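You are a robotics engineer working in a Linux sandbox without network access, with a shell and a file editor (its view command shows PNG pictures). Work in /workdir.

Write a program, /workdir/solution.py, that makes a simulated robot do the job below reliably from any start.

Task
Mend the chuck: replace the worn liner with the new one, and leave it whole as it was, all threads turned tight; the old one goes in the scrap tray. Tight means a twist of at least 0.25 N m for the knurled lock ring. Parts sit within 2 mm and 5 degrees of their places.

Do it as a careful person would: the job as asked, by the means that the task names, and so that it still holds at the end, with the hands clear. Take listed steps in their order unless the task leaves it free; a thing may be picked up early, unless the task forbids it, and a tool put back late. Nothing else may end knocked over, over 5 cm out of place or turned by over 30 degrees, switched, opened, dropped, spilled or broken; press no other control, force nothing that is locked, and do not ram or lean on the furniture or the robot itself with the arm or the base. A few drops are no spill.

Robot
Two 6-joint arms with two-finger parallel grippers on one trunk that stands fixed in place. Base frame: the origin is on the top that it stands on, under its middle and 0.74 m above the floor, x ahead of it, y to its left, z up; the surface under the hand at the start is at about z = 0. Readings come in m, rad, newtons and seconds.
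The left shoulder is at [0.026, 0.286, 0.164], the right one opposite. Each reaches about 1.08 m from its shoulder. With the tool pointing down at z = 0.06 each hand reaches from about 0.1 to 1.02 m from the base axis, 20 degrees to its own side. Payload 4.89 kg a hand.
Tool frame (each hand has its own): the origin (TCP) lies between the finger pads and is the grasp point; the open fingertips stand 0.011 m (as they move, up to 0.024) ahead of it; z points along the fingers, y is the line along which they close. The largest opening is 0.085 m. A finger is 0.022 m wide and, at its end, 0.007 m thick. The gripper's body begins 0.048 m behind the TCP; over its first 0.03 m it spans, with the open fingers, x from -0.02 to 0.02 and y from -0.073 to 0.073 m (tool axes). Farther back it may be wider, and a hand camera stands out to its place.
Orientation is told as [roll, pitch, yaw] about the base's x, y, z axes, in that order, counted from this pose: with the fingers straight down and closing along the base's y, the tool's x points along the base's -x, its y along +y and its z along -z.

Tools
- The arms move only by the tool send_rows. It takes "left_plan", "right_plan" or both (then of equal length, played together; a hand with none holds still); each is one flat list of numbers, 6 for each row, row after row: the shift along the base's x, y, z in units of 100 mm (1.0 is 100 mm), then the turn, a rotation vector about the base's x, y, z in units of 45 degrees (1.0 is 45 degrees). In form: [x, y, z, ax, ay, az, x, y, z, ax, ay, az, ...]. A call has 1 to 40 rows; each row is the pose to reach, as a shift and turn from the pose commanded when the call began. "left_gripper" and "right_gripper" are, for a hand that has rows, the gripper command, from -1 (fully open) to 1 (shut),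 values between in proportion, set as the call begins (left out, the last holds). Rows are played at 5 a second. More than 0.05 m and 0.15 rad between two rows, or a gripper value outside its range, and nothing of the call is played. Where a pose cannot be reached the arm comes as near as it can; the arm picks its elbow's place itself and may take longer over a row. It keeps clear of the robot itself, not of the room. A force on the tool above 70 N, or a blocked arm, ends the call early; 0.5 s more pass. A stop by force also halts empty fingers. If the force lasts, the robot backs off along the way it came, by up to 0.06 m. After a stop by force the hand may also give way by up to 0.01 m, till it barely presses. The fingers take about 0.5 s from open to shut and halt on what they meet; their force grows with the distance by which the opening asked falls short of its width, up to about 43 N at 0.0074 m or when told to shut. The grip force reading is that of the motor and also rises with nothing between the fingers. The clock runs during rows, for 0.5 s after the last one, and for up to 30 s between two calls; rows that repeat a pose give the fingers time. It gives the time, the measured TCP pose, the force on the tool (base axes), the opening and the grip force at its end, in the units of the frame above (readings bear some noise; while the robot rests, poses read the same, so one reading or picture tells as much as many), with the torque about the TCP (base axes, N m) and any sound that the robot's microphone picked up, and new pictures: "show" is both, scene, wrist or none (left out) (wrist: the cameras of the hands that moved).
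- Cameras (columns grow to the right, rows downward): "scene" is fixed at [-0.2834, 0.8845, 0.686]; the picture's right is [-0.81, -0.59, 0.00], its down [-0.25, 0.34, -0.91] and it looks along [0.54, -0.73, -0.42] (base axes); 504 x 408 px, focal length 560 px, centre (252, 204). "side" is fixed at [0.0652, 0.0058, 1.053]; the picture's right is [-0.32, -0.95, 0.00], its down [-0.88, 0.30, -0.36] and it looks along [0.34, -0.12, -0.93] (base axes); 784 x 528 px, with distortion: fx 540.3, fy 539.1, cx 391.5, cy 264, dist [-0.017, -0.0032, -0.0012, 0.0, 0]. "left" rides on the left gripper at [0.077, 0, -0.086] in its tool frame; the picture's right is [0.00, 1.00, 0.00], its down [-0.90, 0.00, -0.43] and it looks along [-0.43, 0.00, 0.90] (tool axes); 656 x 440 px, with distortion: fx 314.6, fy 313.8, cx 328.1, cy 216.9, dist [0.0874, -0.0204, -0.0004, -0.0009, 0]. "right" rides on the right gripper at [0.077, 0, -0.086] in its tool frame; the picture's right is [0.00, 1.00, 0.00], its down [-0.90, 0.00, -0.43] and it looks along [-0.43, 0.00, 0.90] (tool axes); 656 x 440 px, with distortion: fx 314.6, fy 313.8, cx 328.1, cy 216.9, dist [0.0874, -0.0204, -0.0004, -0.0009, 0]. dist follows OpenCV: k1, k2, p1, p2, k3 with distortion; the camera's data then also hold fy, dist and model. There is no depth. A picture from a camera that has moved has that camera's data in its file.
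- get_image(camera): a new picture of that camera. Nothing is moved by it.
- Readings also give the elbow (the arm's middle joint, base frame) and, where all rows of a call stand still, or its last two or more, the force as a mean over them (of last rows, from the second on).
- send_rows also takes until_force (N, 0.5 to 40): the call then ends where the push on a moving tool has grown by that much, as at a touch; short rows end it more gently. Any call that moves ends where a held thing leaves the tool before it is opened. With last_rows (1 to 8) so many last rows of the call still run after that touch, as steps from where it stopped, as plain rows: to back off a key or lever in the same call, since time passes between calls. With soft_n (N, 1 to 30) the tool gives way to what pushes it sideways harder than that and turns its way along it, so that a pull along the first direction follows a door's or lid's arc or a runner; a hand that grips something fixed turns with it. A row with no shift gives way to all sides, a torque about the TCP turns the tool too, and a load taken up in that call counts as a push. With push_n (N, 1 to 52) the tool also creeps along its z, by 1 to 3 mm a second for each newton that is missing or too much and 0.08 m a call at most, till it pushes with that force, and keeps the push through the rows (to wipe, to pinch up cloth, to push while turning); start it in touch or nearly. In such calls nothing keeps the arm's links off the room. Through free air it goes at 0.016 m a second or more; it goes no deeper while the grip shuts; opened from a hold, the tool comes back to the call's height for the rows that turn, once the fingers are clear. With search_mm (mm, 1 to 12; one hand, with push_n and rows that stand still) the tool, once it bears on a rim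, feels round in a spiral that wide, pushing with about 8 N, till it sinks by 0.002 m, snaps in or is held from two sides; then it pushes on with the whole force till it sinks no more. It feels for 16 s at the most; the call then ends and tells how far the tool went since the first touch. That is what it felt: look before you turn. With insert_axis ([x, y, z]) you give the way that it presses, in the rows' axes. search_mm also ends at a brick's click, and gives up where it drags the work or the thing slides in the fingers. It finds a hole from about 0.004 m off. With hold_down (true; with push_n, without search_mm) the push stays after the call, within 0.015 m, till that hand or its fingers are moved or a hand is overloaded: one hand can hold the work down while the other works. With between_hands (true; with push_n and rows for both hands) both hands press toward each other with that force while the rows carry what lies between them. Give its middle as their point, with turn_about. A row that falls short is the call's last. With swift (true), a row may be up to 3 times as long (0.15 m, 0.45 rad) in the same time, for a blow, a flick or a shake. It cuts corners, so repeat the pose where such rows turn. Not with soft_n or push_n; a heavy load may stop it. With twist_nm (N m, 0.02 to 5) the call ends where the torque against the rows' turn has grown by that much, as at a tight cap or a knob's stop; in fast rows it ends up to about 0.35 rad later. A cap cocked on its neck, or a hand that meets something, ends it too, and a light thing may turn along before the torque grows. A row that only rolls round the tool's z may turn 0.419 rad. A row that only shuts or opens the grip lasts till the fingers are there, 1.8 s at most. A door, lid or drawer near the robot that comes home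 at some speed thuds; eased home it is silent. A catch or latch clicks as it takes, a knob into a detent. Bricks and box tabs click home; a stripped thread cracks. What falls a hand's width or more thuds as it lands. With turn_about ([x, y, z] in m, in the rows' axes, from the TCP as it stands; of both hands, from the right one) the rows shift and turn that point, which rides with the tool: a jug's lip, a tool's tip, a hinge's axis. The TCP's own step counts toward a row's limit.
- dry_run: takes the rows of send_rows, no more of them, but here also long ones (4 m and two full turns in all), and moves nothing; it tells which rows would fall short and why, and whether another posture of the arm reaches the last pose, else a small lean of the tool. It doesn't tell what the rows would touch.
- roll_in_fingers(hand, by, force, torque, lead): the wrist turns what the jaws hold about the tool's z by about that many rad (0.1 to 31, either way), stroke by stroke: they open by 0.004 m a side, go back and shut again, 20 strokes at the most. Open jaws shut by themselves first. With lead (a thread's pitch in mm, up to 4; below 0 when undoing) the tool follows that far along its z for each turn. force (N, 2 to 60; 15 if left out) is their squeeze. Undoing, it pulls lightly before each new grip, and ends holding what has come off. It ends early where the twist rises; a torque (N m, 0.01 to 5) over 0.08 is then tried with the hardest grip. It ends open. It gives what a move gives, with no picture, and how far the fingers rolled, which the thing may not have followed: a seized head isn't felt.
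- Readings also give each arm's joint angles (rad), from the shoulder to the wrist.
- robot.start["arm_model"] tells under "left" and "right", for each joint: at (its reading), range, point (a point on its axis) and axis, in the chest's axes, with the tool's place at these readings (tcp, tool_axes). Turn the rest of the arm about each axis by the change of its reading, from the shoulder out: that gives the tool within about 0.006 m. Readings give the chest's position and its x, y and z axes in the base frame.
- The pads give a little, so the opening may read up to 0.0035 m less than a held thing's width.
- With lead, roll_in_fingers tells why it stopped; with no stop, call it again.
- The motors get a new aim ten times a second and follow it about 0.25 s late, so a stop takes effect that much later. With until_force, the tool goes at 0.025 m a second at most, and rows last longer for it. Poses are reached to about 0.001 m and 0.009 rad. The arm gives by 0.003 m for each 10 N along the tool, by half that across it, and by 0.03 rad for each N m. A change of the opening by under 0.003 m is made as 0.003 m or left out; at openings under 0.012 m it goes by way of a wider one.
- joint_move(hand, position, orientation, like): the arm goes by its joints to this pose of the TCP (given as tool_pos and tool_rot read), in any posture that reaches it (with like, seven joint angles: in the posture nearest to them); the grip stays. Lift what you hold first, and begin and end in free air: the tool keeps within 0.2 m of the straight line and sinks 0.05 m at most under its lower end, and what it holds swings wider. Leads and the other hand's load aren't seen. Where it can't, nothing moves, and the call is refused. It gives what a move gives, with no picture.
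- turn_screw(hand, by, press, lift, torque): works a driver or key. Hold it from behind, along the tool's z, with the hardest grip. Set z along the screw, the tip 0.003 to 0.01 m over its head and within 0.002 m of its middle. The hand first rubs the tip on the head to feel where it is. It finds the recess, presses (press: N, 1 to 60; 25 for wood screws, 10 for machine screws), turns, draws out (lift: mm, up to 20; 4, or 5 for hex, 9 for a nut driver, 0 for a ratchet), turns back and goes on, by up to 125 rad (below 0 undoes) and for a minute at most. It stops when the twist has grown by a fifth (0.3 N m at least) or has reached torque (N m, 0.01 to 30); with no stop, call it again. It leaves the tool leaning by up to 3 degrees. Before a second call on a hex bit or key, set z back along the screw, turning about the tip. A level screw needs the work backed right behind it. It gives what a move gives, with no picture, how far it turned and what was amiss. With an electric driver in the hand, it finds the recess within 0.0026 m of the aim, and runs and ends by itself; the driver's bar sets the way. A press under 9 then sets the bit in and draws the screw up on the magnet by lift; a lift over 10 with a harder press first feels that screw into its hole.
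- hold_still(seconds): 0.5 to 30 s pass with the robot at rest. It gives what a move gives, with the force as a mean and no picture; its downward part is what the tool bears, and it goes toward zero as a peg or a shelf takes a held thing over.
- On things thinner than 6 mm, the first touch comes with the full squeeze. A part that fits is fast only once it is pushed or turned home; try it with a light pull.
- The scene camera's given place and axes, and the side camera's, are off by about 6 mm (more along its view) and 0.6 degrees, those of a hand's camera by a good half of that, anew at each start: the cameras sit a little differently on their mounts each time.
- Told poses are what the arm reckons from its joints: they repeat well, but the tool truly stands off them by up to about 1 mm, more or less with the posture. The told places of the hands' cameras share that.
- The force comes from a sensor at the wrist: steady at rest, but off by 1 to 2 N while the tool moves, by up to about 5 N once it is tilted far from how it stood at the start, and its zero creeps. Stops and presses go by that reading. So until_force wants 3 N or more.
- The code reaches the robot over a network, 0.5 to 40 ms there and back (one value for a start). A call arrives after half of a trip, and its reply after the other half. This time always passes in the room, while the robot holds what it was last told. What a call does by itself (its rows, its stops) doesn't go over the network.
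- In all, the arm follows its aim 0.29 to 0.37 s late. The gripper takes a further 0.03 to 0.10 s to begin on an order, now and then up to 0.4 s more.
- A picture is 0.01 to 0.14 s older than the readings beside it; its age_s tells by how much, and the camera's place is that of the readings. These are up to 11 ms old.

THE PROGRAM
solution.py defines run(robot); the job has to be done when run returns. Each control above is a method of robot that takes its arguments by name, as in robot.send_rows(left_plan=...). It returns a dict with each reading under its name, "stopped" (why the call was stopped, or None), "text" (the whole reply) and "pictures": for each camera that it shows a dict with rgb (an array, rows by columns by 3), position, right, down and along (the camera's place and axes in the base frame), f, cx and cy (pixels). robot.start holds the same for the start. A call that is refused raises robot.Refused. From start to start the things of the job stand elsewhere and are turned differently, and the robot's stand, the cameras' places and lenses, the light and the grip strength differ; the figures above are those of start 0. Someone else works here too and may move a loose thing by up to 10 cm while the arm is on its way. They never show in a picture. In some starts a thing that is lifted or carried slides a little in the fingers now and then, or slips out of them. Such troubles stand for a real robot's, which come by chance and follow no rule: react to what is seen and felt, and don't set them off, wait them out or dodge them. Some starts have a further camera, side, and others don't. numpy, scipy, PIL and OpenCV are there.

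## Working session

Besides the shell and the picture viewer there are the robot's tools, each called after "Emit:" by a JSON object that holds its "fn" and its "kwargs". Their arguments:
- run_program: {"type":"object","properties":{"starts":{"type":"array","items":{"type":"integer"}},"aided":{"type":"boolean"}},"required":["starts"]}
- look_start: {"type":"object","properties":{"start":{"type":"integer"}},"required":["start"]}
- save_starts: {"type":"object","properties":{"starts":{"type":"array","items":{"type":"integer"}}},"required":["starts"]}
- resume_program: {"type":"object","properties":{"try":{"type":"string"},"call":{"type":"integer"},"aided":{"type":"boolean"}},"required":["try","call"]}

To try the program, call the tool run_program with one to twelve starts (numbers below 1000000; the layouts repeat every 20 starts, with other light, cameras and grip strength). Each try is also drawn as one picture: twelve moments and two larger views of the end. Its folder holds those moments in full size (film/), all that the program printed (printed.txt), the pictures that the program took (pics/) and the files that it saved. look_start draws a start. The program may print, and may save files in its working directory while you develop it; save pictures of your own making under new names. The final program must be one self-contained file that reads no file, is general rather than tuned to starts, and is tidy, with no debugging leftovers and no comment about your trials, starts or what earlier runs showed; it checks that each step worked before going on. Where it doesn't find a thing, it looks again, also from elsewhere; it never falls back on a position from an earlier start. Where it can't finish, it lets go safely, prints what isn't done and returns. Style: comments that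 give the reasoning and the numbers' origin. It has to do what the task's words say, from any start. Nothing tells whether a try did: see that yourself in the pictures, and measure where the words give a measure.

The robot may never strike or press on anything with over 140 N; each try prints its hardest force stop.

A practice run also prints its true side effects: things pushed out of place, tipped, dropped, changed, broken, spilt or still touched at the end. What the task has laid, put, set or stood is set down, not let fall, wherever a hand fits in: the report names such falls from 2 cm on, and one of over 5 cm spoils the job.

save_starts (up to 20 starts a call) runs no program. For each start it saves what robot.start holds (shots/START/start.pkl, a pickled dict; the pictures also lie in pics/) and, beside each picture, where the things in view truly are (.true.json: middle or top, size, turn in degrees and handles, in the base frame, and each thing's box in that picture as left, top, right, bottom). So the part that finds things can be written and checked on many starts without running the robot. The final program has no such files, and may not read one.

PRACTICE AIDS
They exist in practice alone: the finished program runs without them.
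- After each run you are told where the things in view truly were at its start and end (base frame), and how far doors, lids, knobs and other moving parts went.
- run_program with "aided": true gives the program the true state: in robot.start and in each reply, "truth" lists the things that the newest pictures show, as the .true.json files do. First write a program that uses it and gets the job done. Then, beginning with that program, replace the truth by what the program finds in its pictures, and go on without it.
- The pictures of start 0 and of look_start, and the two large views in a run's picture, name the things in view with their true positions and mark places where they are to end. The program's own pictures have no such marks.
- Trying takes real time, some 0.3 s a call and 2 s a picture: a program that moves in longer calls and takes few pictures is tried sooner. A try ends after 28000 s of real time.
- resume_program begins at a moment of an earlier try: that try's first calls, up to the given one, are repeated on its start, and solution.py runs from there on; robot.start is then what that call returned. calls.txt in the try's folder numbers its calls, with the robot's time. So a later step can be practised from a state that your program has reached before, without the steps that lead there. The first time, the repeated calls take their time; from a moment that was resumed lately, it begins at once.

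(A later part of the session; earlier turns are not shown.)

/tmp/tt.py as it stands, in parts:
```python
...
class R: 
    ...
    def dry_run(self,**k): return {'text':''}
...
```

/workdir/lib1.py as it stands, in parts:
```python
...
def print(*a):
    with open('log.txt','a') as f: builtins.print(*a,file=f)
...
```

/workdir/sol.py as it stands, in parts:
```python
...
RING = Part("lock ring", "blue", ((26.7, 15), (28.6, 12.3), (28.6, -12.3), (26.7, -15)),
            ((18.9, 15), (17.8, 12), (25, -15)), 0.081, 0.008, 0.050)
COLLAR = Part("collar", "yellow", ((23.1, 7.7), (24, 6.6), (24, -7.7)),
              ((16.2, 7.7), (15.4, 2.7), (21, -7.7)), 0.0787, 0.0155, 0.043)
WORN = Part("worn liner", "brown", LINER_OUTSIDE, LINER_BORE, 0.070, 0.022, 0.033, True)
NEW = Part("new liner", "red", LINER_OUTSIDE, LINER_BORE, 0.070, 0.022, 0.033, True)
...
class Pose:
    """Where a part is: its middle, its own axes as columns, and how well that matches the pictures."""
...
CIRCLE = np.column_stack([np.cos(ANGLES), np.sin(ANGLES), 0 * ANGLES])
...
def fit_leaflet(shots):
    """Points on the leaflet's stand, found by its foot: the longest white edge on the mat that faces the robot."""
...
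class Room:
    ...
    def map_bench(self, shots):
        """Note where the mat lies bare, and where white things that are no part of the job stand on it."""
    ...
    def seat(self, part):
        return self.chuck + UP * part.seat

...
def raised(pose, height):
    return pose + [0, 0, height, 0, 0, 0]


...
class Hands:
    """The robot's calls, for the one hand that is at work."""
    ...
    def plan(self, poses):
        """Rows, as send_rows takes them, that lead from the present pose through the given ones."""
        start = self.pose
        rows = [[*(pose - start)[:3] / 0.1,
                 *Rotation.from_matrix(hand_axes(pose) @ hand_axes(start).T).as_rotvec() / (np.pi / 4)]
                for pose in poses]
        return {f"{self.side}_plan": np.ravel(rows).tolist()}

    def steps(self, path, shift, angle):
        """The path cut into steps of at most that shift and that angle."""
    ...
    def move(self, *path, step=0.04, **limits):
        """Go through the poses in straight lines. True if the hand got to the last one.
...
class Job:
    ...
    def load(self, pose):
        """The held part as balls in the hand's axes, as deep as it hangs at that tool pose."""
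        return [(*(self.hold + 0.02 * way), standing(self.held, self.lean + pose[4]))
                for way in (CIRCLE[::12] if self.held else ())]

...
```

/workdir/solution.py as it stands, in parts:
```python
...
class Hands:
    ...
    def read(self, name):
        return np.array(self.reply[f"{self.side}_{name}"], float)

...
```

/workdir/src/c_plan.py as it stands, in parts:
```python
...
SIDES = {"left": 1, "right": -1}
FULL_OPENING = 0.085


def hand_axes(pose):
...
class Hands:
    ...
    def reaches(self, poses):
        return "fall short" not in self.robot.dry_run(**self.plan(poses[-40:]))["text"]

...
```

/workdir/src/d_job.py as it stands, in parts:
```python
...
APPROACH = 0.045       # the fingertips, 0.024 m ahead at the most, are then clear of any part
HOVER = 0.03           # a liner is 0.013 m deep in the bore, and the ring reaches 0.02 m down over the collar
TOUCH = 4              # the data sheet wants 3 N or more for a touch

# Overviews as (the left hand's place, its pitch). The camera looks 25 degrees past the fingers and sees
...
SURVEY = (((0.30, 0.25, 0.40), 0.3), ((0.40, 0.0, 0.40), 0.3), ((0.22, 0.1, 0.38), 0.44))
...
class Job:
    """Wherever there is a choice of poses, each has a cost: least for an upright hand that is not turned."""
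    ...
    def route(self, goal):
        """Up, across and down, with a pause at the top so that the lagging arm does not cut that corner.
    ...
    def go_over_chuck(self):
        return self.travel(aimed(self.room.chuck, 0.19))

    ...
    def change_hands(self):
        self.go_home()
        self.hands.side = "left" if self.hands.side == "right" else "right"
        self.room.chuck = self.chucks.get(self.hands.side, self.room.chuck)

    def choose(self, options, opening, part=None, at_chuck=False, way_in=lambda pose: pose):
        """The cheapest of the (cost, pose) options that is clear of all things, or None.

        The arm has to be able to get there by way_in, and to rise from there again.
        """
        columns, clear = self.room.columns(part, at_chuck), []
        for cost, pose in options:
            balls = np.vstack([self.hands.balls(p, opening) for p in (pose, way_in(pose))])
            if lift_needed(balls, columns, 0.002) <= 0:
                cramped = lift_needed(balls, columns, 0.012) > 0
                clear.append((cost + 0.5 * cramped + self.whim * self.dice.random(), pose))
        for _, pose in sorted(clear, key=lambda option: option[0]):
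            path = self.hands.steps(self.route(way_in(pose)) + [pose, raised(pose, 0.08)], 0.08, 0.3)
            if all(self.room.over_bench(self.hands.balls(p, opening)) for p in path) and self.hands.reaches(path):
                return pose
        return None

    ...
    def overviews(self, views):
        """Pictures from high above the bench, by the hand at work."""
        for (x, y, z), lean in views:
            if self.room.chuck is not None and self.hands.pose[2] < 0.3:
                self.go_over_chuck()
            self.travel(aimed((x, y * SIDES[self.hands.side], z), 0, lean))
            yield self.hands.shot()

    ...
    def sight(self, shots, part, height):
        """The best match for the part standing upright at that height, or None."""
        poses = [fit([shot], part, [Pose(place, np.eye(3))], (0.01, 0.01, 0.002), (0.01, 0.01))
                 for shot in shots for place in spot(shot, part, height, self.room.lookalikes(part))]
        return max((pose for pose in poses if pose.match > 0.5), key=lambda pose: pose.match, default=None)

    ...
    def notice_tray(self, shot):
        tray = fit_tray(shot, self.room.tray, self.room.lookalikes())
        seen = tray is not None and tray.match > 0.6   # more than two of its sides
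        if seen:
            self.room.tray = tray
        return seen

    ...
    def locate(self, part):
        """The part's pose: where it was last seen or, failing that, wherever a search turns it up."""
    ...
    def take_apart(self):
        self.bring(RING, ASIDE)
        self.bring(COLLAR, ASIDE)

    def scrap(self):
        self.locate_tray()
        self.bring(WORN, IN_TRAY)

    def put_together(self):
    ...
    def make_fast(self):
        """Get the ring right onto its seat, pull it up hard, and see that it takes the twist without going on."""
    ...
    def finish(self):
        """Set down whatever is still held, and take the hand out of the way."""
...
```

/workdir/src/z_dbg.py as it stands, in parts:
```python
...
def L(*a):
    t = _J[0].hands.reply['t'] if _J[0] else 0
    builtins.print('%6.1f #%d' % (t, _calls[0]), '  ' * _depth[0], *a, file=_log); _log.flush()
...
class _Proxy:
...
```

```bash
cd /workdir; awk '$4!="dry_run"' runs/077_start72/calls.txt | sed -n 65,260p | tr '\n' ';' | fold -w 220; echo; ls runs/077_start72/pics | tr '\n' ' '; ls runs/077_start72/film; cat mk.sh; cat src/z_dbg.py; cat rd.py; cat an.py
```

```text
74 225.1 s send_rows;75 225.1 s get_image;76 227.2 s send_rows;152 231.1 s send_rows;155 233.8 s send_rows;156 233.8 s get_image;157 236.5 s send_rows;158 238.2 s send_rows;159 241.3 s send_rows;160 243.4 s send_rows;161
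 244.9 s send_rows;162 246.2 s send_rows;164 248.1 s send_rows;165 248.1 s get_image;167 250.1 s send_rows;168 250.1 s get_image;169 252.4 s send_rows;171 256.5 s send_rows;172 256.5 s get_image;173 259.2 s send_rows;174
 259.3 s get_image;175 261.4 s send_rows;176 263.5 s send_rows;177 263.5 s get_image;179 270.4 s send_rows;180 270.4 s get_image;181 273.3 s send_rows;182 273.4 s get_image;183 274.7 s send_rows;184 275.8 s send_rows;185
 276.8 s send_rows;186 279.0 s send_rows;187 279.0 s get_image;188 280.8 s send_rows;189 282.1 s send_rows;211 283.6 s send_rows;212 284.5 s send_rows;213 289.0 s send_rows;235 294.8 s send_rows;236 295.7 s send_rows;237
 296.6 s send_rows;238 296.6 s get_image;260 298.2 s send_rows;261 299.1 s send_rows;262 303.8 s send_rows;284 309.6 s send_rows;285 310.5 s send_rows;286 311.4 s send_rows;287 311.4 s get_image;288 312.3 s send_rows;289
 313.2 s send_rows;290 313.2 s get_image;291 314.1 s send_rows;292 315.0 s send_rows;293 315.0 s get_image;294 315.9 s send_rows;295 316.8 s send_rows;296 316.8 s get_image;297 317.8 s send_rows;298 318.7 s send_rows;299
 318.7 s get_image;300 319.6 s send_rows;301 320.5 s send_rows;302 320.5 s get_image;303 321.4 s send_rows;304 322.4 s send_rows;305 325.2 s send_rows;306 325.3 s get_image;307 328.2 s send_rows;308 328.2 s get_image;309
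 330.9 s send_rows;310 330.9 s get_image;311 332.4 s send_rows;312 332.4 s get_image;313 335.4 s send_rows;314 335.4 s get_image;315 338.5 s send_rows;316 338.5 s get_image;317 341.3 s send_rows;318 341.3 s get_image;319
 343.6 s send_rows;320 344.5 s send_rows;321 345.4 s send_rows;
000_left.json 000_left.png 000_right.json 000_right.png 000_scene.json 000_scene.png 000_side.json 000_side.png 007_right.json 007_right.png 010_right.json 010_right.png 012_right.json 012_right.png 015_right.json 015_right.png 017_right.json 017_right.png 020_right.json 020_right.png 023_right.json 023_right.png 028_left.json 028_left.png 031_left.json 031_left.png 033_left.json 033_left.png 036_left.json 036_left.png 038_left.json 038_left.png 041_left.json 041_left.png 044_left.json 044_left.png 047_left.json 047_left.png 050_left.json 050_left.png 065_left.json 065_left.png 068_left.json 068_left.png 076_left.json 076_left.png 079_left.json 079_left.png 083_left.json 083_left.png 088_left.json 088_left.png 091_left.json 091_left.png 173_left.json 173_left.png 183_left.json 183_left.png 186_left.json 186_left.png 191_left.json 191_left.png 193_left.json 193_left.png 196_left.json 196_left.png 200_left.json 200_left.png 202_left.json 202_left.png 207_left.json 207_left.png 259_left.json 259_left.png 309_left.json 309_left.png 312_left.json 312_left.png 315_left.json 315_left.png 318_left.json 318_left.png 321_left.json 321_left.png 325_left.json 325_left.png 329_right.json 329_right.png 331_right.json 331_right.png 333_right.json 333_right.png 335_right.json 335_right.png 337_right.json 337_right.png 340_right.json 340_right.png 342_right.json 342_right.png 00_0s.png
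01_14s.png
02_37s.png
03_51s.png
04_67s.png
05_80s.png
06_190s.png
07_216s.png
08_241s.png
09_270s.png
10_320s.png
11_345s.png
#!/bin/bash
cd /workdir; cat src/a_see.py src/b_room.py src/c_plan.py src/d_job.py > sol.py
if [ "$1" = final ]; then cp sol.py solution.py; else cat sol.py src/z_dbg.py $1 > solution.py; fi
python -m py_compile solution.py


# ======== DEBUG WRAPPER ========
import pickle, builtins, time, traceback
np.set_printoptions(precision=4, suppress=True, linewidth=200)
_log = open('log.txt', 'a'); _depth = [0]; _n = [0]; _J = [None]; _calls = [0]; _truth = {}
_NM = {'lock ring': 'knurled lock ring', 'collar': 'brass collar', 'worn liner': 'worn liner', 'new liner': 'new liner'}
def L(*a):
    t = _J[0].hands.reply['t'] if _J[0] else 0
    builtins.print('%6.1f #%d' % (t, _calls[0]), '  ' * _depth[0], *a, file=_log); _log.flush()
def S(x):
    if isinstance(x, Part): return x.name
    if isinstance(x, Pose): return 'Pose(%s tilt %.1f m %.2f)' % (x.centre, np.degrees(x.tilt), x.match)
    if isinstance(x, Shot): return 'shot%d' % x.n
    if isinstance(x, (list, tuple)): return '[' + ','.join(S(y) for y in x[:6]) + ']'
    if callable(x) or hasattr(x, '__next__'): return '_'
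    return str(x)
def _wrap(cls, name):
    f = getattr(cls, name)
    def g(self, *a, **k):
        L('>', name, *[S(x) for x in a] if name != 'choose' else []); _depth[0] += 1
        try: r = f(self, *a, **k)
        finally: _depth[0] -= 1
        extra = ''
        if name == 'check_hold': extra = 'hold %s lean %.3f' % (self.hold, self.lean)
        if name == 'calibrate': extra = '%s %s' % (self.hands.mounts[self.hands.side], self.room.chuck)
        L('<', name, S(r), extra); return r
    setattr(cls, name, g)
for _m in 'survey calibrate change_hands choose go_above locate_tray inspect locate still_there pick shift lift check_hold lay release deliver lies_right bring straddle roll unscrew tighten run_down lower stack_is_whole finish'.split():
    if hasattr(Job, _m): _wrap(Job, _m)
_fit = fit
def fit(shots, part, guesses, *a, **k):
    p = _fit(shots, part, guesses, *a, **k); t = shots[-1].truth.get(_NM[part.name])
    if a[0][0] != 0.01:
        L('fit', S(shots), part.name, S(p), 'line %.2f cover %.2f' % (getattr(p, 'on_line', 0), getattr(p, 'cover', 0)), ('ERR %s true tilt %s' % (np.round((p.centre - t['centre']) * 1e3, 1), t['tilt'])) if t else '')
    return p
_fit_tray = fit_tray
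def fit_tray(shot, *a):
    p = _fit_tray(shot, *a)
    if p and p.match > 0.4: L('tray', S(shot), S(p))
    return p
def _shot(self):
    o = self.robot.get_image(camera=self.side); s = Shot(o['pictures'][self.side], self.mounts[self.side])
    _n[0] += 1; s.n = _n[0]; s.truth = {t['name']: t for t in o.get('truth') or []}
    pic = dict(o['pictures'][self.side]); pic['rgb'] = None
    cv2.imwrite('s%03d.png' % s.n, o['pictures'][self.side]['rgb'][:, :, ::-1])
    pickle.dump({'pic': pic, 'mount': self.mounts[self.side], 'hand': self.side, 'truth': o.get('truth'), 'state': {k: v for k, v in self.reply.items() if k not in ('pictures', 'truth')}}, open('s%03d.pkl' % s.n, 'wb'))
    return s
Hands.shot = _shot
_move = Hands.move
def _mv(self, *path, **k):
    r = _move(self, *path, **k)
    if not r or 'until_force' in k: L('move', self.side, path[-1], '->', self.pose, 'F', self.read('contact_force'), r, (self.reply['stopped'] or '')[:100], self.reply.get('sound') or '')
    return r
Hands.move = _mv
_screw = Hands.screw
def _sp(self, angles, *a, **k):
    r = _screw(self, angles, *a, **k)
    L('screw %.2f T %.2f' % (angles[-1], self.read('torque')[2]), self.pose, 'grip', self.read('grasp_force'), 'F', self.read('contact_force'), r[:80], self.reply.get('sound') or '')
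    return r
Hands.screw = _sp
class _Proxy:
    def __init__(s, r): s._r = r; s.dry = 0
    def __getattr__(s, k):
        v = getattr(s._r, k)
        if k in ('send_rows', 'get_image', 'roll_in_fingers', 'dry_run', 'hold_still'):
            def g(**kw):
                _calls[0] += 1; o = v(**kw)
                if k == 'dry_run' and 'fall short' in o['text']: s.dry += 1; L('dry', o['text'][:130].replace('\n', ' '))
                if k == 'roll_in_fingers': L('rolled', o.get('fingers rolled'), o.get('strokes'), o[kw['hand'] + '_tool_pos'], o[kw['hand'] + '_tool_rot'], o.get('sound'))
                return o
            return g
        return v
_init = Job.__init__
def _i(self, robot): _init(self, robot); _J[0] = self
Job.__init__ = _i
def _tb(name):
    f = getattr(Job, name)
    def g(self):
        try: return f(self)
        except Unfinished: raise
        except Exception:
            L(traceback.format_exc()); builtins.print(traceback.format_exc()[-1200:]); raise
    setattr(Job, name, g)
for _m in 'survey take_apart scrap put_together make_fast'.split(): _tb(_m)
_run = run
def run(robot):
    t0 = time.time()
    try: _run(_Proxy(robot))
    except Exception:
        L(traceback.format_exc()); builtins.print(traceback.format_exc()[-1200:])
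    builtins.print('calls', _calls[0], 'shots', _n[0], 'real %.0f' % (time.time() - t0))
import sys,glob,pickle,re,numpy as np
for r in sorted(sum([glob.glob('runs/%s*'%a) for a in sys.argv[1:]],[])):
    try: lines=open(r+'/log.txt').read().split('\n')
    except: continue
    if not any('run_down' in l for l in lines): continue
    out=[]
    for l in lines:
        m=re.search(r'screw (\S+) T (\S+) .*grip (\S+)',l)
        if m: out.append('%s%s'%('B' if float(m[1])>0 else 'F',m[2]) + (' g%s'%m[3][:2] if float(m[1])>0 else ''))
        m=re.search(r'< run_down (\S+)',l)
        if m: out.append('gain %s |'%m[1][:5])
    ys=[]
    for f in sorted(glob.glob(r+'/s[0-9]*.pkl'))[-14:]:
        d=pickle.load(open(f,'rb'))
        t=[t for t in d['truth'] or [] if 'ring' in t['name']]
        if t and (not ys or abs(ys[-1]-t[0]['yaw'])>2): ys.append(t[0]['yaw'])
    print(r[5:],' '.join(out),ys[-3:], 'total', (ys[-3]-ys[-1])%360 if len(ys)>2 else '')
"""anomalies in a debug log"""
import sys,re,glob,numpy as np
def short(l): return re.sub(r' +',' ',l.replace('Pose','')).strip()[:175]
for run in sorted(sum([glob.glob('runs/'+a+'*') for a in sys.argv[1:]],[])):
    try: L=open(run+'/log.txt').read().splitlines()
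    except Exception: continue
    print('=====',run,open(run+'/printed.txt').read().strip().replace('\n',' | ')[-150:].replace('the new liner is in, the lock ring is tight and the worn liner lies in the scrap tray',''))
    laid=False; seq=[]
    for l in L:
        s=short(l); show=False
        m=re.search(r'ERR \[([^\]]*)\] true tilt (\d+)',l)
        if ' fit ' in l:
            mt=float(re.search(r' m ([\d.]+)\)',l).group(1)); show=mt<0.5
            if m:
                e=np.array(m.group(1).split(),float); tl=float(re.search(r'tilt ([\d.]+) m',l).group(1))
                show|=np.hypot(*e[:2])>2.2 or abs(e[2])>3.2 or abs(tl-int(m.group(2)))>4.5
        if re.search(r'< (still_there|lift|lay|straddle|go_above|check_hold|stack_is_whole|tighten) False|< (inspect|choose) None|Traceback|Error',l): show=True
        if ' move ' in l and 'False' in l and 'force on the tool changed' not in l: show=True
        if '< lay True' in l: laid=True
        if '< lies_right' in l:
            if laid and 'False' in l: show=True
            laid=False
        if '> bring' in l: seq.append(s.split()[1]+' '+' '.join(s.split()[3:5])[:12].replace('bring ',''))
        if '> change_hands' in l: seq.append('<>')
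        if show: print('  ',s)
    print('   seq:',' '.join(seq),'| dry fails',sum(' dry ' in l for l in L))
```

```bash
cd /workdir; cp solution.py final_v1.py; python - <<'E'
import re
s=open('src/z_dbg.py').read()
s=s.replace("""    if not r or 'until_force' in k: L('move', self.side, path[-1], '->', self.pose, 'F', self.read('contact_force'), r, (self.reply['stopped'] or '')[:100], self.reply.get('sound') or '')""",
"""    if not r or 'until_force' in k: L('move', self.side, path[-1], '->', self.pose, 'F', self.read('contact_force'), r, (self.reply['stopped'] or '')[:100], self.reply.get('sound') or '')
    if not r and not self.reply['stopped']: L('SHORT joints', self.read('joint angles'), 'elbow', self.read('elbow'), self.reply['text'][-500:].replace('\\n', ' | '))""")
open('src/z_dbg.py','w').write(s)
E
./mk.sh
```

```text
(no output)
```

Emit:
{"fn": "run_program", "kwargs": {"starts": [72]}}

```text
start 72: the program ran to its end; ended at 687 s after 324 calls; force stops 0; side effects: none; picture: runs/078_start72/film.png
truly, at the start (base frame, m): new liner middle [0.369, 0.276, 0.012], turned -147.0 degrees; brass collar middle [0.36, 0.1, 0.079], turned -90.0 degrees; knurled lock ring middle [0.36, 0.1, 0.075], turned -90.0 degrees; worn liner middle [0.36, 0.1, 0.07], turned -90.0 degrees; scrap tray top [0.309, -0.119, 0.004], turned -94.0 degrees; leaflet middle [0.599, 0.105, 0.133], turned -97.0 degrees; lotion bottle middle [0.67, -0.37, 0.072], turned -110.0 degrees; scrap tray middle [0.309, -0.119, 0.018], turned -94.0 degrees; lotion bottle middle [0.71, -0.445, 0.072], turned -96.0 degrees
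truly, at the end (base frame, m): new liner middle [0.36, 0.1, 0.07], turned -146.0 degrees; brass collar middle [0.36, 0.099, 0.078], turned -94.0 degrees; knurled lock ring middle [0.36, 0.1, 0.075], turned 94.0 degrees; worn liner middle [0.308, -0.119, 0.016], turned -85.0 degrees; scrap tray top [0.309, -0.119, 0.004], turned -94.0 degrees; lotion bottle middle [0.64, -0.5, 0.072], turned -82.0 degrees; lotion bottle middle [0.67, -0.37, 0.072], turned -110.0 degrees
Done: the new liner is in, the lock ring is tight and the worn liner lies in the scrap tray.
calls 324 shots 81 real 1070
```

```bash
cd /workdir; cat > probe1.py <<'E'

def run(robot):
    np.set_printoptions(precision=3, suppress=True, linewidth=200)
    s = robot.start
    print(s['text'][-1500:])
    for k in s:
        if k not in ('pictures', 'text', 'arm_model'): print(k, s[k])
    print(s.get('arm_model'))
E
cat sol.py probe1.py > solution.py; for n in 200 202 207 259 309 312 325; do python - <<E
import json
d=json.load(open('runs/077_start72/pics/${n}_left.json')); print($n, {k:d[k] for k in d if k in ('position','along','right')})
E
done
```

```text
200 {'position': [0.2201, -0.0039, 0.2019], 'right': [0.9996, -0.0258, -0.0071], 'along': [0.0101, 0.6091, -0.7931]}
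202 {'position': [0.2178, -0.0061, 0.1573], 'right': [0.9997, -0.0251, 0.0043], 'along': [0.0187, 0.6066, -0.7948]}
207 {'position': [0.2191, -0.008, 0.1278], 'right': [0.9995, -0.0308, 0.0013], 'along': [0.0199, 0.6123, -0.7904]}
259 {'position': [0.2192, -0.0076, 0.1666], 'right': [0.9995, -0.0309, 0.0011], 'along': [0.0198, 0.6118, -0.7907]}
309 {'position': [0.2192, -0.0076, 0.1666], 'right': [0.9995, -0.0309, 0.0011], 'along': [0.0198, 0.6118, -0.7907]}
312 {'position': [0.2192, -0.0076, 0.1666], 'right': [0.9995, -0.0309, 0.0011], 'along': [0.0198, 0.6118, -0.7907]}
325 {'position': [0.2192, -0.0076, 0.1666], 'right': [0.9995, -0.0309, 0.0011], 'along': [0.0198, 0.6118, -0.7907]}
```

Emit:
{"fn": "resume_program", "kwargs": {"try": "077_start72", "call": 189}}

```text
start 72: the program ran to its end; ended at 282 s after 0 calls; force stops 0; side effects: none; picture: runs/079_start72/film.png
truly, at the start (base frame, m): new liner middle [0.369, 0.276, 0.012], turned -147.0 degrees; brass collar middle [0.36, 0.1, 0.079], turned -90.0 degrees; knurled lock ring middle [0.36, 0.1, 0.075], turned -90.0 degrees; worn liner middle [0.36, 0.1, 0.07], turned -90.0 degrees; scrap tray top [0.309, -0.119, 0.004], turned -94.0 degrees; leaflet middle [0.599, 0.105, 0.133], turned -97.0 degrees; lotion bottle middle [0.67, -0.37, 0.072], turned -110.0 degrees; scrap tray middle [0.309, -0.119, 0.018], turned -94.0 degrees; lotion bottle middle [0.71, -0.445, 0.072], turned -96.0 degrees
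truly, at the end (base frame, m): new liner middle [0.369, 0.276, 0.012], turned -147.0 degrees; brass collar middle [0.36, 0.1, 0.079], turned -90.0 degrees; knurled lock ring middle [0.221, 0.046, 0.015], turned 73.0 degrees; worn liner middle [0.36, 0.1, 0.07], turned -90.0 degrees; scrap tray top [0.309, -0.119, 0.004], turned -94.0 degrees; scrap tray middle [0.309, -0.119, 0.018], turned -94.0 degrees; leaflet middle [0.599, 0.105, 0.133], turned -97.0 degrees; lotion bottle middle [0.64, -0.5, 0.072], turned -82.0 degrees; lotion bottle middle [0.67, -0.37, 0.072], turned -110.0 degrees
41]
chest axes: [[1.0, 0.0, 0.0], [0.0, 1.0, 0.0], [0.0, 0.0, 1.0]]
stopped None
t 282.1
left_tool_pos [0.2206, 0.0352, 0.0591]
left_tool_rot [0.0, 1.103, -1.602]
left_contact_force [0.7, 2.4, -0.2]
left_torque [-0.11, -0.01, 0.13]
left_gripper_width 0.0731
left_grasp_force 0.1
left_joint angles [1.101, 0.641, 0.0, 1.623, 1.213, 2.012, -0.241]
left_elbow [0.168, 0.19, 0.505]
left hand out of reach, approached as far as the arm can row 3 (row 3: the arm would meet the other arm; short by 0.006 m and 0.0 rad)
right_tool_pos [0.3796, -0.4996, 0.3799]
right_tool_rot [0.0, -0.005, 0.0]
right_contact_force [0.8, 0.4, 0.0]
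right_torque [-0.06, 0.12, -0.01]
right_gripper_width 0.0853
right_grasp_force 0.0
right_joint angles [-0.665, -0.45, 0.0, 1.829, 1.382, 1.567, -0.665]
right_elbow [-0.081, -0.2998, 0.5468]
left joints allow a turn about the tool's z of [2.793, -3.142]
chest position [0.0, -0.0002, 0.1641]
chest axes [[1.0, 0.0, 0.0], [0.0, 1.0, 0.0], [0.0, 0.0, 1.0]]
{'left': {'at': [-0.35727, -0.11641, 0.0, 1.65265, 1.53606, 1.57097, -0.35762], 'range': [[-2.96706, 2.96706], [-1.65806, 1.95477], [0.0, 0.0], [0.03491, 2.86234], [-1.15192, 4.76475], [-2.96706, 2.96706], [-3.05433, 3.05433]], 'point': [[0.06, 0.42, 0.0], [0.1083, 0.2907, 0.0], [0.1083, 0.2907, 0.0], [0.0162, 0.3962, 0.4222], [0.3832, 0.5332, 0.4357], [0.4277, 0.4142, 0.4357], [0.5213, 0.4492, 0.3357]], 'axis': [[0.0, 0.0, -1.0], [-0.3497, 0.9368, 0.0], [0.0, 0.0, 0.0], [-0.3497, 0.9368, 0.0], [0.3497, -0.9368, 0.0], [0.9368, 0.3497, -0.0002], [0.0002, -0.0001, 1.0]], 'slides': [False, False, False, False, False, False, False], 'tcp': [0.5213, 0.4492, 0.1936], 'tool_axes': [[-1.0, 0.0002, 0.0002], [0.0002, 1.0, 0.0001], [-0.0002, 0.0001, -1.0]]}, 'right': {'at': [0.28972, 0.12758, 0.0, 1.48318, 1.61024, 1.57045, 0.29007], 'range': [[-2.96706, 2.96706], [-1.65806, 1.95477], [0.0, 0.0], [0.03491, 2.86234], [-1.15192, 4.76475], [-2.96706, 2.96706], [-3.05433, 3.05433]], 'point': [[0.06, -0.42, 0.0], [0.0206, -0.2878, 0.0], [0.0206, -0.2878, 0.0], [0.1098, -0.3978, 0.4216], [0.4852, -0.2859, 0.4059], [0.4489, -0.1642, 0.4059], [0.5447, -0.1356, 0.3058]], 'axis': [[0.0, 0.0, 1.0], [-0.2858, 0.9583, 0.0], [0.0, 0.0, 0.0], [-0.2858, 0.9583, 0.0], [0.2858, -0.9583, 0.0], [-0.9583, -0.2858, 0.0006], [-0.0007, 0.0002, -1.0]], 'slides': [False, False, False, False, False, False, False], 'tcp': [0.5446, -0.1356, 0.1638], 'tool_axes':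 [[-1.0, 0.0004, 0.0007], [0.0004, 1.0, 0.0002], [-0.0007, 0.0002, -1.0]]}}
```

```bash
cd /workdir; cat > probe1.py <<'E'

def run(robot):
    np.set_printoptions(precision=3, suppress=True, linewidth=200)
    h = Hands(robot)
    p = h.pose
    def dry(name, path, step=0.04):
        t = robot.dry_run(**h.plan(h.steps(path, step, 0.13)))['text']
        print(name, t[:230].replace('\n', ' | '))
    dry('up 0.1', [raised(p, 0.1)])
    dry('up 0.1 fine', [raised(p, 0.1)], 0.005)
    dry('up 0.1 coarse', [raised(p, 0.1)], 0.1)
    dry('down', [raised(p, -0.03)])
    for d in (0.005, 0.01, 0.02):
        for a in range(0, 360, 45):
            s = np.array([d * np.cos(np.radians(a)), d * np.sin(np.radians(a)), 0.01, 0, 0, 0])
            dry('side %.3f %d' % (d, a), [p + s, raised(p + s, 0.15)], 0.02)
E
cat sol.py probe1.py > solution.py
```

```text
(no output)
```

Emit:
{"fn": "resume_program", "kwargs": {"try": "077_start72", "call": 189}}

```text
start 72: the program ran to its end; ended at 282 s after 28 calls; force stops 0; side effects: none; picture: runs/080_start72/film.png
truly, at the start (base frame, m): new liner middle [0.369, 0.276, 0.012], turned -147.0 degrees; brass collar middle [0.36, 0.1, 0.079], turned -90.0 degrees; knurled lock ring middle [0.36, 0.1, 0.075], turned -90.0 degrees; worn liner middle [0.36, 0.1, 0.07], turned -90.0 degrees; scrap tray top [0.309, -0.119, 0.004], turned -94.0 degrees; leaflet middle [0.599, 0.105, 0.133], turned -97.0 degrees; lotion bottle middle [0.67, -0.37, 0.072], turned -110.0 degrees; scrap tray middle [0.309, -0.119, 0.018], turned -94.0 degrees; lotion bottle middle [0.71, -0.445, 0.072], turned -96.0 degrees
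truly, at the end (base frame, m): new liner middle [0.369, 0.276, 0.012], turned -147.0 degrees; brass collar middle [0.36, 0.1, 0.079], turned -90.0 degrees; knurled lock ring middle [0.221, 0.046, 0.015], turned 73.0 degrees; worn liner middle [0.36, 0.1, 0.07], turned -90.0 degrees; scrap tray top [0.309, -0.119, 0.004], turned -94.0 degrees; scrap tray middle [0.309, -0.119, 0.018], turned -94.0 degrees; leaflet middle [0.599, 0.105, 0.133], turned -97.0 degrees; lotion bottle middle [0.64, -0.5, 0.072], turned -82.0 degrees; lotion bottle middle [0.67, -0.37, 0.072], turned -110.0 degrees
other arm; short by 0.011 m and 0.0 rad; another posture of the arm reaches the last pose)
side 0.005 270 left hand would fall short: row 1, 2, 3, 4, 5, 6, 7, 8, 9 (row 1: the arm would meet the other arm; short by 0.011 m and 0.0 rad; another posture of the arm reaches the last pose)
side 0.005 315 left hand would fall short: row 1, 2, 3, 4, 5, 6, 7, 8, 9 (row 1: the arm would meet the other arm; short by 0.011 m and 0.0 rad; another posture of the arm reaches the last pose)
side 0.010 0 every row is in reach
side 0.010 45 every row is in reach
side 0.010 90 every row is in reach
side 0.010 135 left hand would fall short: row 2, 3, 4, 5, 6, 7, 8, 9 (row 2: the arm would meet the other arm; short by 0.016 m and 0.0 rad; another posture of the arm reaches the last pose)
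side 0.010 180 left hand would fall short: row 1, 2, 3, 4, 5, 6, 7, 8, 9 (row 1: the arm would meet the other arm; short by 0.014 m and 0.0 rad; another posture of the arm reaches the last pose)
side 0.010 225 left hand would fall short: row 1, 2, 3, 4, 5, 6, 7, 8, 9 (row 1: the arm would meet the other arm; short by 0.014 m and 0.0 rad; another posture of the arm reaches the last pose)
side 0.010 270 left hand would fall short: row 1, 2, 3, 4, 5, 6, 7, 8, 9 (row 1: the arm would meet the other arm; short by 0.014 m and 0.0 rad; another posture of the arm reaches the last pose)
side 0.010 315 left hand would fall short: row 1, 2, 3, 4, 5, 6, 7, 8, 9 (row 1: the arm would meet the other arm; short by 0.014 m and 0.0 rad; another posture of the arm reaches the last pose)
side 0.020 0 every row is in reach
side 0.020 45 every row is in reach
side 0.020 90 every row is in reach
side 0.020 135 every row is in reach
side 0.020 180 left hand would fall short: row 1, 2, 3, 4, 5, 6, 7, 8, 9, 10 (row 1: the arm would meet the other arm; short by 0.011 m and 0.0 rad; another posture of the arm reaches the last pose)
side 0.020 225 left hand would fall short: row 1, 2, 3, 4, 5, 6, 7, 8, 9, 10 (row 1: the arm would meet the other arm; short by 0.011 m and 0.0 rad; another posture of the arm reaches the last pose)
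side 0.020 270 left hand would fall short: row 1, 2, 3, 4, 5, 6, 7, 8, 9, 10 (row 1: the arm would meet the other arm; short by 0.011 m and 0.0 rad; another posture of the arm reaches the last pose)
side 0.020 315 left hand would fall short: row 1, 2, 3, 4, 5, 6, 7, 8, 9, 10 (row 1: the arm would meet the other arm; short by 0.011 m and 0.0 rad; another posture of the arm reaches the last pose)
```

```bash
cd /workdir; head -14 runs/080_start72/printed.txt | cut -c1-260; grep -n "def reaches" -B3 -A30 src/c_plan.py | head -80; grep -n "hands.move\|self.travel\|\.settle(" src/d_job.py | cut -c1-150
```

```text
up 0.1 left hand would fall short: row 1, 2, 3 (row 1: the arm would meet the other arm; short by 0.033 m and 0.0 rad; another posture of the arm reaches the last pose)
up 0.1 fine left hand would fall short: row 1, 2, 3, 4, 5, 6, 7, 8, 9, 10, 11, 12, 13, 14, 15, 16, 17, 18, 19, 20, 21 (row 1: the arm would meet the other arm; short by 0.004 m and 0.0 rad; another posture of the arm reaches the last pose)
up 0.1 coarse left hand would fall short: row 1, 2 (row 1: the arm would meet the other arm; short by 0.05 m and 0.0 rad; another posture of the arm reaches the last pose)
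down every row is in reach
side 0.005 0 every row is in reach
side 0.005 45 every row is in reach
side 0.005 90 every row is in reach
side 0.005 135 left hand would fall short: row 1, 2, 3, 4, 5, 6, 7, 8, 9 (row 1: the arm would meet the other arm; short by 0.01 m and 0.0 rad; another posture of the arm reaches the last pose)
side 0.005 180 left hand would fall short: row 1, 2, 3, 4, 5, 6, 7, 8, 9 (row 1: the arm would meet the other arm; short by 0.011 m and 0.0 rad; another posture of the arm reaches the last pose)
side 0.005 225 left hand would fall short: row 1, 2, 3, 4, 5, 6, 7, 8, 9 (row 1: the arm would meet the other arm; short by 0.011 m and 0.0 rad; another posture of the arm reaches the last pose)
side 0.005 270 left hand would fall short: row 1, 2, 3, 4, 5, 6, 7, 8, 9 (row 1: the arm would meet the other arm; short by 0.011 m and 0.0 rad; another posture of the arm reaches the last pose)
side 0.005 315 left hand would fall short: row 1, 2, 3, 4, 5, 6, 7, 8, 9 (row 1: the arm would meet the other arm; short by 0.011 m and 0.0 rad; another posture of the arm reaches the last pose)
side 0.010 0 every row is in reach
side 0.010 45 every row is in reach
187-            poses += list(np.linspace(poses[-1], goal, count + 1)[1:])
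188-        return poses[1:]
189-
190:    def reaches(self, poses):
191-        return "fall short" not in self.robot.dry_run(**self.plan(poses[-40:]))["text"]
192-
193-    def move(self, *path, step=0.04, **limits):
194-        """Go through the poses in straight lines. True if the hand got to the last one.
195-
196-        The data sheet allows 0.05 m and 0.15 rad a row and 40 rows a call. The last row is repeated, as the arm lags.
197-        """
198-        poses = self.steps(path, step, 0.13) + [path[-1]]
199-        for first in range(0, len(poses), 40):
200-            self.reply = self.robot.send_rows(**self.plan(poses[first:first + 40]), **limits)
201-            if self.reply["stopped"]:
202-                return False
203-            if np.linalg.norm((self.pose - poses[first:first + 40][-1])[:3]) > 0.004:
204-                return False
205-        return np.linalg.norm((self.pose - path[-1])[3:]) < 0.05
206-
207-    def settle(self, pose):
208-        """One move lands within a millimetre; repeating it gets closer."""
209-        for _ in range(3):
210-            if not self.move(pose, step=0.02) or np.linalg.norm((self.pose - pose)[:3]) < 0.0004:
211-                break
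212-
213-    def grip(self, opening):
214-        self.reply = self.robot.send_rows(**self.plan([self.pose] * 3),
215-                                          **{f"{self.side}_gripper": 1 - 2 * opening / FULL_OPENING})
216-
217-    def screw(self, angles, press, **limits):
218-        """Turn through these angles along the ring's thread, aiming lower by press. Gives why it stopped."""
219-        lead = PITCH / 1000 / (2 * np.pi)
220-        rows = [[0, 0, (angle * lead - press) / 0.1, 0, 0, angle / (np.pi / 4)] for angle in angles]
100:        return self.hands.move(*self.route(goal))
103:        return self.travel(aimed(self.room.chuck, 0.19))
108:        self.travel(aimed((0.38, 0.5 * SIDES[self.hands.side], 0.38), 0))
143:            if pose is not None and self.travel(pose):
153:            self.travel(aimed((x, y * SIDES[self.hands.side], z), 0, lean))
168:            hands.move(raised(hands.pose, max(0, 0.38 - hands.pose[2])))
216:                    self.travel(aimed(room.chuck, height, 0, yaw * SIDES[hands.side]))
260:            self.travel(raised(hands.pose, 0.07) if other is None else other)
336:        if not (self.travel(backed(grasp, APPROACH)) and self.still_there(part, pose)):
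338:        if hands.move(grasp, until_force=TOUCH + 1) and self.still_there(part, pose):
343:        hands.move(backed(hands.pose, APPROACH))
365:        if (self.travel(backed(pinch, APPROACH)) and self.still_there(part, pose)
366:                and hands.move(pinch, until_force=TOUCH + 1)):
369:            hands.move(*self.route(raised(goal, HOVER)), step=0.025)
371:                hands.move(raised(hands.pose, goal[2] - 0.005 - hands.pose[2]), until_force=TOUCH)
374:        hands.move(backed(hands.pose, APPROACH))
387:            free = hands.move(raised(start, HOVER), until_force=10)   # many times any part's weight
406:            hands.move(raised(hands.pose, HOVER))
447:        arrived = hands.move(*self.route(raised(pose, HOVER))[:-1], step=0.025)
450:        hands.move(raised(self.resting(foot, *pose[4:]), HOVER), until_force=TOUCH)
457:            hands.move(raised(hands.pose, HOVER), step=0.01)
463:        hands.settle(raised(pose, HOVER))
464:        hands.move(raised(pose, -0.005), until_force=TOUCH)
471:            hands.move(raised(pose, hands.pose[2] - pose[2]))
472:            hands.move(raised(pose, -0.005), until_force=TOUCH)
484:        hands.move(raised(pose, APPROACH), step=0.015)
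536:        return self.travel(raised(pose, APPROACH)) and hands.move(pose, until_force=TOUCH + 1)
541:        hands.settle(aimed(self.room.chuck, hands.pose[2], 0, hands.pose[5]))
560:        hands.move(raised(hands.pose, APPROACH))
569:            hands.move(raised(hands.pose, APPROACH))
581:        hands.settle(aimed(self.room.chuck, RING_TIGHT + RING.depth, 0, hands.unwound + wound))
649:            hands.move(raised(hands.pose, -hands.pose[2]), until_force=TOUCH)
```

```bash
cd /workdir; cat runs/0[5-7]*/log.txt 2>/dev/null | grep -o "row [0-9]*: [a-z' ,]*" | sed 's/row [0-9]*: //' | sort | uniq -c | sort -rn | head -20; grep -c "" /dev/null; grep -h " move .* False  *$" runs/0[5-7]*/log.txt | cut -c1-200 | head -20; grep -n "out of reach" runs/079_start72/printed.txt
```

```text
   2060 the arm would meet the robot's body
    436 joint 
    420 the arm would meet the other arm
      3 the arm would meet t
      2 the arm would meet the o
      1 the arm would meet the other
      1 the arm would meet the 
      1 the arm would m
0
 568.5 #589        move left [0.3666 0.3093 0.2158 0.     1.1    0.    ] -> [ 0.1811  0.2623  0.2154 -0.003   0.129   1.255 ] F [-0.3  0.2 -0.6] False  
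 570.1 #592        move left [0.3676 0.3094 0.2161 0.     1.1    0.    ] -> [ 0.1818  0.2625  0.2163 -0.002   0.129   1.246 ] F [-0.4 -0.4 -0.9] False  
 575.8 #694    move left [ 0.1818  0.2625  0.     -0.002   0.129   1.246 ] -> [ 0.1818  0.2625  0.2163 -0.002   0.129   1.246 ] F [-0.4 -0.6 -1.1] False  
 525.1 #137  move left [ 0.274   0.3051  0.1194  0.     -0.3027  0.    ] -> [ 0.2694  0.2907  0.1194  0.005  -0.281   0.    ] F [ 0.1 -0.2  0.5] False  
 526.1 #138  move left [ 0.274   0.3051  0.0394  0.     -0.3027  0.    ] -> [ 0.2695  0.2909  0.1194  0.005  -0.285   0.    ] F [ 0.  -0.3  0.5] False  
 527.0 #139  move left [ 0.274   0.3051  0.0254  0.     -0.3027  0.    ] -> [ 0.2695  0.2909  0.1194  0.005  -0.285   0.    ] F [ 0.2 -0.4  0.2] False  
 563.6 #171  move left [ 0.271   0.3051  0.1105  0.     -1.0945  0.    ] -> [ 0.2395  0.1992  0.1184  0.     -0.523   0.002 ] F [-0.3 -0.5  0.4] False  
 564.5 #172  move left [ 0.271   0.3051  0.0305  0.     -1.0945  0.    ] -> [ 0.2399  0.2005  0.1171  0.002  -0.523   0.    ] F [ 0.  -0.3  1. ] False  
 565.4 #173  move left [ 0.271   0.3051  0.0165  0.     -1.0945  0.    ] -> [ 0.2399  0.2005  0.1171  0.002  -0.523   0.    ] F [-0.2 -0.2  1.3] False  
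 594.2 #199    move left [ 0.2104  0.2001  0.0728  0.     -0.3     3.1371] -> [ 0.2083  0.188   0.1303  0.005  -0.244   2.55  ] F [-0.6 -0.6 -0.1] False  
 489.2 #309        move left [ 0.3365 -0.196   0.0476  0.      1.101  -1.206 ] -> [ 0.3291 -0.177   0.0376  0.      1.098  -1.206 ] F [-1.7  0.1  2.5] False  
 490.1 #310            move left [0.3597 0.0993 0.19   0.     0.     0.    ] -> [ 0.3284 -0.1748  0.0661  0.005   1.095  -1.201 ] F [-1.6 -0.1  2.4] False  
 491.0 #311            move left [0.38 0.5  0.38 0.   0.   0.  ] -> [ 0.3272 -0.1733  0.0855  0.006   1.091  -1.201 ] F [-1.1 -0.6  2.2] False  
 495.7 #312          move right [0.3599 0.0998 0.19   0.     0.     0.    ] -> [ 0.3596  0.1001  0.2908  0.002  -0.003  -0.003 ] F [ 0.  -0.6 -0.6] False  
 498.0 #334            move right [0.3599 0.0998 0.19   0.     0.     0.    ] -> [ 0.3599  0.1001  0.291  -0.003   0.004   0.005 ] F [-0.4 -0.7  0. ] False  
 504.6 #357            move left [0.3597 0.0993 0.19   0.     0.     0.    ] -> [ 0.3274 -0.1715  0.0963  0.005   1.091  -1.201 ] F [-0.5  0.   2.5] False  
 505.5 #358            move left [0.38 0.5  0.38 0.   0.   0.  ] -> [ 0.3262 -0.1702  0.1086  0.005   1.087  -1.201 ] F [-1.8 -0.2  2.2] False  
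 512.3 #370          move right [ 0.2911 -0.1474  0.1171  0.     -0.3     0.    ] -> [ 0.2917 -0.1474  0.1257 -0.026  -0.314   0.002 ] F [-2.8 -0.8 22.4] False  
 513.5 #371            move right [0.3599 0.0998 0.19   0.     0.     0.    ] -> [ 0.2977 -0.1226  0.181   0.002  -0.272  -0.004 ] F [-0.8 -1.9 -0.6] False  
 514.4 #372            move right [ 0.38 -0.5   0.38  0.    0.    0.  ] -> [ 0.2979 -0.1227  0.1852  0.004  -0.274  -0.004 ] F [-0.4 -1.  -0.6] False  
10:left hand out of reach, approached as far as the arm can: row 3 (row 3: the arm would meet the other arm; short by 0.006 m and 0.0 rad)
32:left hand out of reach, approached as far as the arm can row 3 (row 3: the arm would meet the other arm; short by 0.006 m and 0.0 rad)
```

```bash
cd /workdir; python - <<'E'
p='src/c_plan.py'
s=open(p).read()
old='''            if self.reply["stopped"]:
                return False
            if np.linalg.norm((self.pose - poses[first:first + 40][-1])[:3]) > 0.004:
                return False
        return np.linalg.norm((self.pose - path[-1])[3:]) < 0.05
'''
new='''            if self.reply["stopped"]:
                return False
            if "would meet" in self.reply["text"] and not self.can_rise(self.pose):
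                self.edge_away()
            if np.linalg.norm((self.pose - poses[first:first + 40][-1])[:3]) > 0.004:
                return False
        return np.linalg.norm((self.pose - path[-1])[3:]) < 0.05

    def can_rise(self, pose):
        return self.reaches(self.steps([pose, raised(pose, 0.1)], 0.005, 0.13))

    def edge_away(self):
        """Every way begins by rising, so a wrist that is caught under the bulge of a shoulder has to come out first.

        It takes the shortest side step that will do, and half as much again, since a move is not exact.
        """
        for size, way in product((0.005, 0.01, 0.02), CIRCLE[::6]):
            shift = np.concatenate([size * way, np.zeros(3)])
            if self.can_rise(self.pose + shift):
                self.reply = self.robot.send_rows(**self.plan([self.pose + 1.5 * shift] * 2), until_force=TOUCH)
                return
'''
assert old in s
s=s.replace(old,new)
old='''FULL_OPENING = 0.085
'''
new='''FULL_OPENING = 0.085
TOUCH = 4   # the data sheet wants 3 N or more for a touch
'''
assert old in s
s=s.replace(old,new)
open(p,'w').write(s)
p='src/d_job.py'
s=open(p).read()
old='''TOUCH = 4              # the data sheet wants 3 N or more for a touch
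'''
assert old in s
s=s.replace(old,'')
old='''            path = self.hands.steps(self.route(way_in(pose)) + [pose, raised(pose, 0.08)], 0.08, 0.3)
'''
new='''            way_out = [raised(pose, height) for height in np.linspace(0, 0.08, 5)]
            path = self.hands.steps(self.route(way_in(pose)) + way_out, 0.08, 0.3)
'''
assert old in s
s=s.replace(old,new)
open(p,'w').write(s)
E
ls x*.py src; head -60 src/x4.py 2>/dev/null || true; grep -n "calibrate" runs/078_start72/log.txt
```

```text
src:
a_see.py
b_room.py
c_plan.py
d_job.py
x1.py
x2.py
x3.py
x4.py
x5.py
xlib.py
z_dbg.py

def run(robot):
    j=Job(_Proxy(robot)); h=j.hands; r=j.room
    h.side=min(SIDES,key=lambda s:robot.start[s+'_tool_pos'][2])
    r.chuck=np.round(h.pose[:3]*[1,1,0],2)
    def yaw():
        return [x['yaw'] for x in robot.get_image(camera=h.side)['truth'] if 'ring' in x['name']]
    print(yaw(),h.read('grasp_force'))
    for k in range(5):
        if k: j.regrip(-SWING); h.grip(FIRM)
        a=h.pose[5]
        s=h.screw(np.linspace(0,BACK_OFF,25)[1:],0,until_force=25)
        print('went %.2f'%(h.pose[5]-a),'T',h.read('torque')[2],h.read('contact_force'),h.read('grasp_force'),yaw(),s[:80])
        j.regrip(SWING); h.grip(FIRM); a=h.pose[5]
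        s=h.screw(np.r_[0, 0, np.linspace(0, -2 * SWING, 37)], PRESS, twist_nm=0.4)
        print('    fwd %.2f'%(a-h.pose[5]),'T',h.read('torque')[2],yaw(),s[:70])
2:  16.6 #10    > calibrate
3:  37.1 #18    < calibrate None [ 0.0002 -0.0012  0.0066  0.007  -0.      0.0007] [0.3598 0.0997 0.    ]
6:  53.6 #26    > calibrate
7:  73.3 #34    < calibrate None [-0.0016 -0.001  -0.004   0.0044  0.001   0.0008] [0.3598 0.099  0.    ]ls: cannot access 'x*.py': No such file or directory
```

```bash
cd /workdir; cat > src/x6.py <<'E'

def run(robot):
    j = Job(_Proxy(robot)); h = j.hands; r = j.room
    h.mounts = {'right': np.array([0.0002, -0.0012, 0.0066, 0.007, 0, 0.0007]), 'left': np.array([-0.0016, -0.001, -0.004, 0.0044, 0.001, 0.0008])}
    r.chuck = np.array([0.3598, 0.099, 0]); h.side = 'left'
    r.parts[RING] = Pose(np.array([0.221, 0.046, 0.015]), np.eye(3))
    r.bare[:] = True
    print(h.pose)
    print('rise', h.move(raised(h.pose, APPROACH), step=0.015), h.pose, h.reply['text'][-300:] if 'meet' in h.reply['text'] else '')
    print('locate', j.locate(RING))
    print('over chuck', j.go_over_chuck(), h.pose)
    j.finish()
E
./mk.sh src/x6.py
```

```text
(no output)
```

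Emit:
{"fn": "resume_program", "kwargs": {"try": "077_start72", "call": 188}}

```text
start 72: the program ran to its end; ended at 300 s after 13 calls; force stops 0; side effects: none; picture: runs/081_start72/film.png
truly, at the start (base frame, m): new liner middle [0.369, 0.276, 0.012], turned -147.0 degrees; brass collar middle [0.36, 0.1, 0.079], turned -90.0 degrees; knurled lock ring middle [0.36, 0.1, 0.075], turned -90.0 degrees; worn liner middle [0.36, 0.1, 0.07], turned -90.0 degrees; scrap tray top [0.309, -0.119, 0.004], turned -94.0 degrees; leaflet middle [0.599, 0.105, 0.133], turned -97.0 degrees; lotion bottle middle [0.67, -0.37, 0.072], turned -110.0 degrees; scrap tray middle [0.309, -0.119, 0.018], turned -94.0 degrees; lotion bottle middle [0.71, -0.445, 0.072], turned -96.0 degrees
truly, at the end (base frame, m): new liner middle [0.369, 0.276, 0.012], turned -147.0 degrees; brass collar middle [0.36, 0.1, 0.079], turned -90.0 degrees; knurled lock ring middle [0.221, 0.046, 0.015], turned 73.0 degrees; worn liner middle [0.36, 0.1, 0.07], turned -90.0 degrees; scrap tray top [0.309, -0.119, 0.004], turned -94.0 degrees; lotion bottle middle [0.64, -0.5, 0.072], turned -82.0 degrees; lotion bottle middle [0.67, -0.37, 0.072], turned -110.0 degrees
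[ 0.2207  0.0351  0.0201  0.      1.105  -1.602 ]
rise False [ 0.2282  0.0353  0.0592  0.      1.105  -1.602 ] 
locate Pose(centre=array([0.221 , 0.0459, 0.0166]), axes=array([[-0.9998,  0.0001,  0.0212],
       [-0.0001,  0.9999, -0.0131],
       [-0.0212, -0.0131, -0.9997]]), match=np.float64(0.896675029237546))
over chuck True [ 0.3599  0.099   0.1902 -0.004  -0.004  -0.002 ]
```

```bash
cd /workdir; cat > src/x6.py <<'E'

def run(robot):
    j = Job(_Proxy(robot)); h = j.hands; r = j.room
    h.mounts = {'right': np.array([0.0002, -0.0012, 0.0066, 0.007, 0, 0.0007]), 'left': np.array([-0.0016, -0.001, -0.004, 0.0044, 0.001, 0.0008])}
    r.chuck = np.array([0.3598, 0.099, 0]); h.side = 'left'
    j.chucks = {'left': r.chuck, 'right': np.array([0.3598, 0.0997, 0])}
    r.parts[RING] = Pose(np.array([0.221, 0.046, 0.015]), np.eye(3))
    r.bare[:] = True
    print('rise', h.move(raised(h.pose, APPROACH), step=0.015), h.pose)
    shots = list(j.overviews(SURVEY)); j.change_hands(); shots += list(j.overviews(SURVEY)); j.change_hands()
    r.leaflet = fit_leaflet(shots)
    for shot in shots: j.notice_tray(shot)
    r.parts[NEW] = j.sight(shots, NEW, NEW.half)
    r.map_bench(shots)
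    for part in (COLLAR, WORN): r.parts[part] = Pose(r.seat(part), np.eye(3))
    try:
        j.take_apart(); j.scrap(); j.put_together(); j.make_fast(); j.scrap(); print('Done')
    except Exception:
        print(traceback.format_exc()[-800:])
    j.finish()
E
./mk.sh src/x6.py
```

```text
(no output)
```

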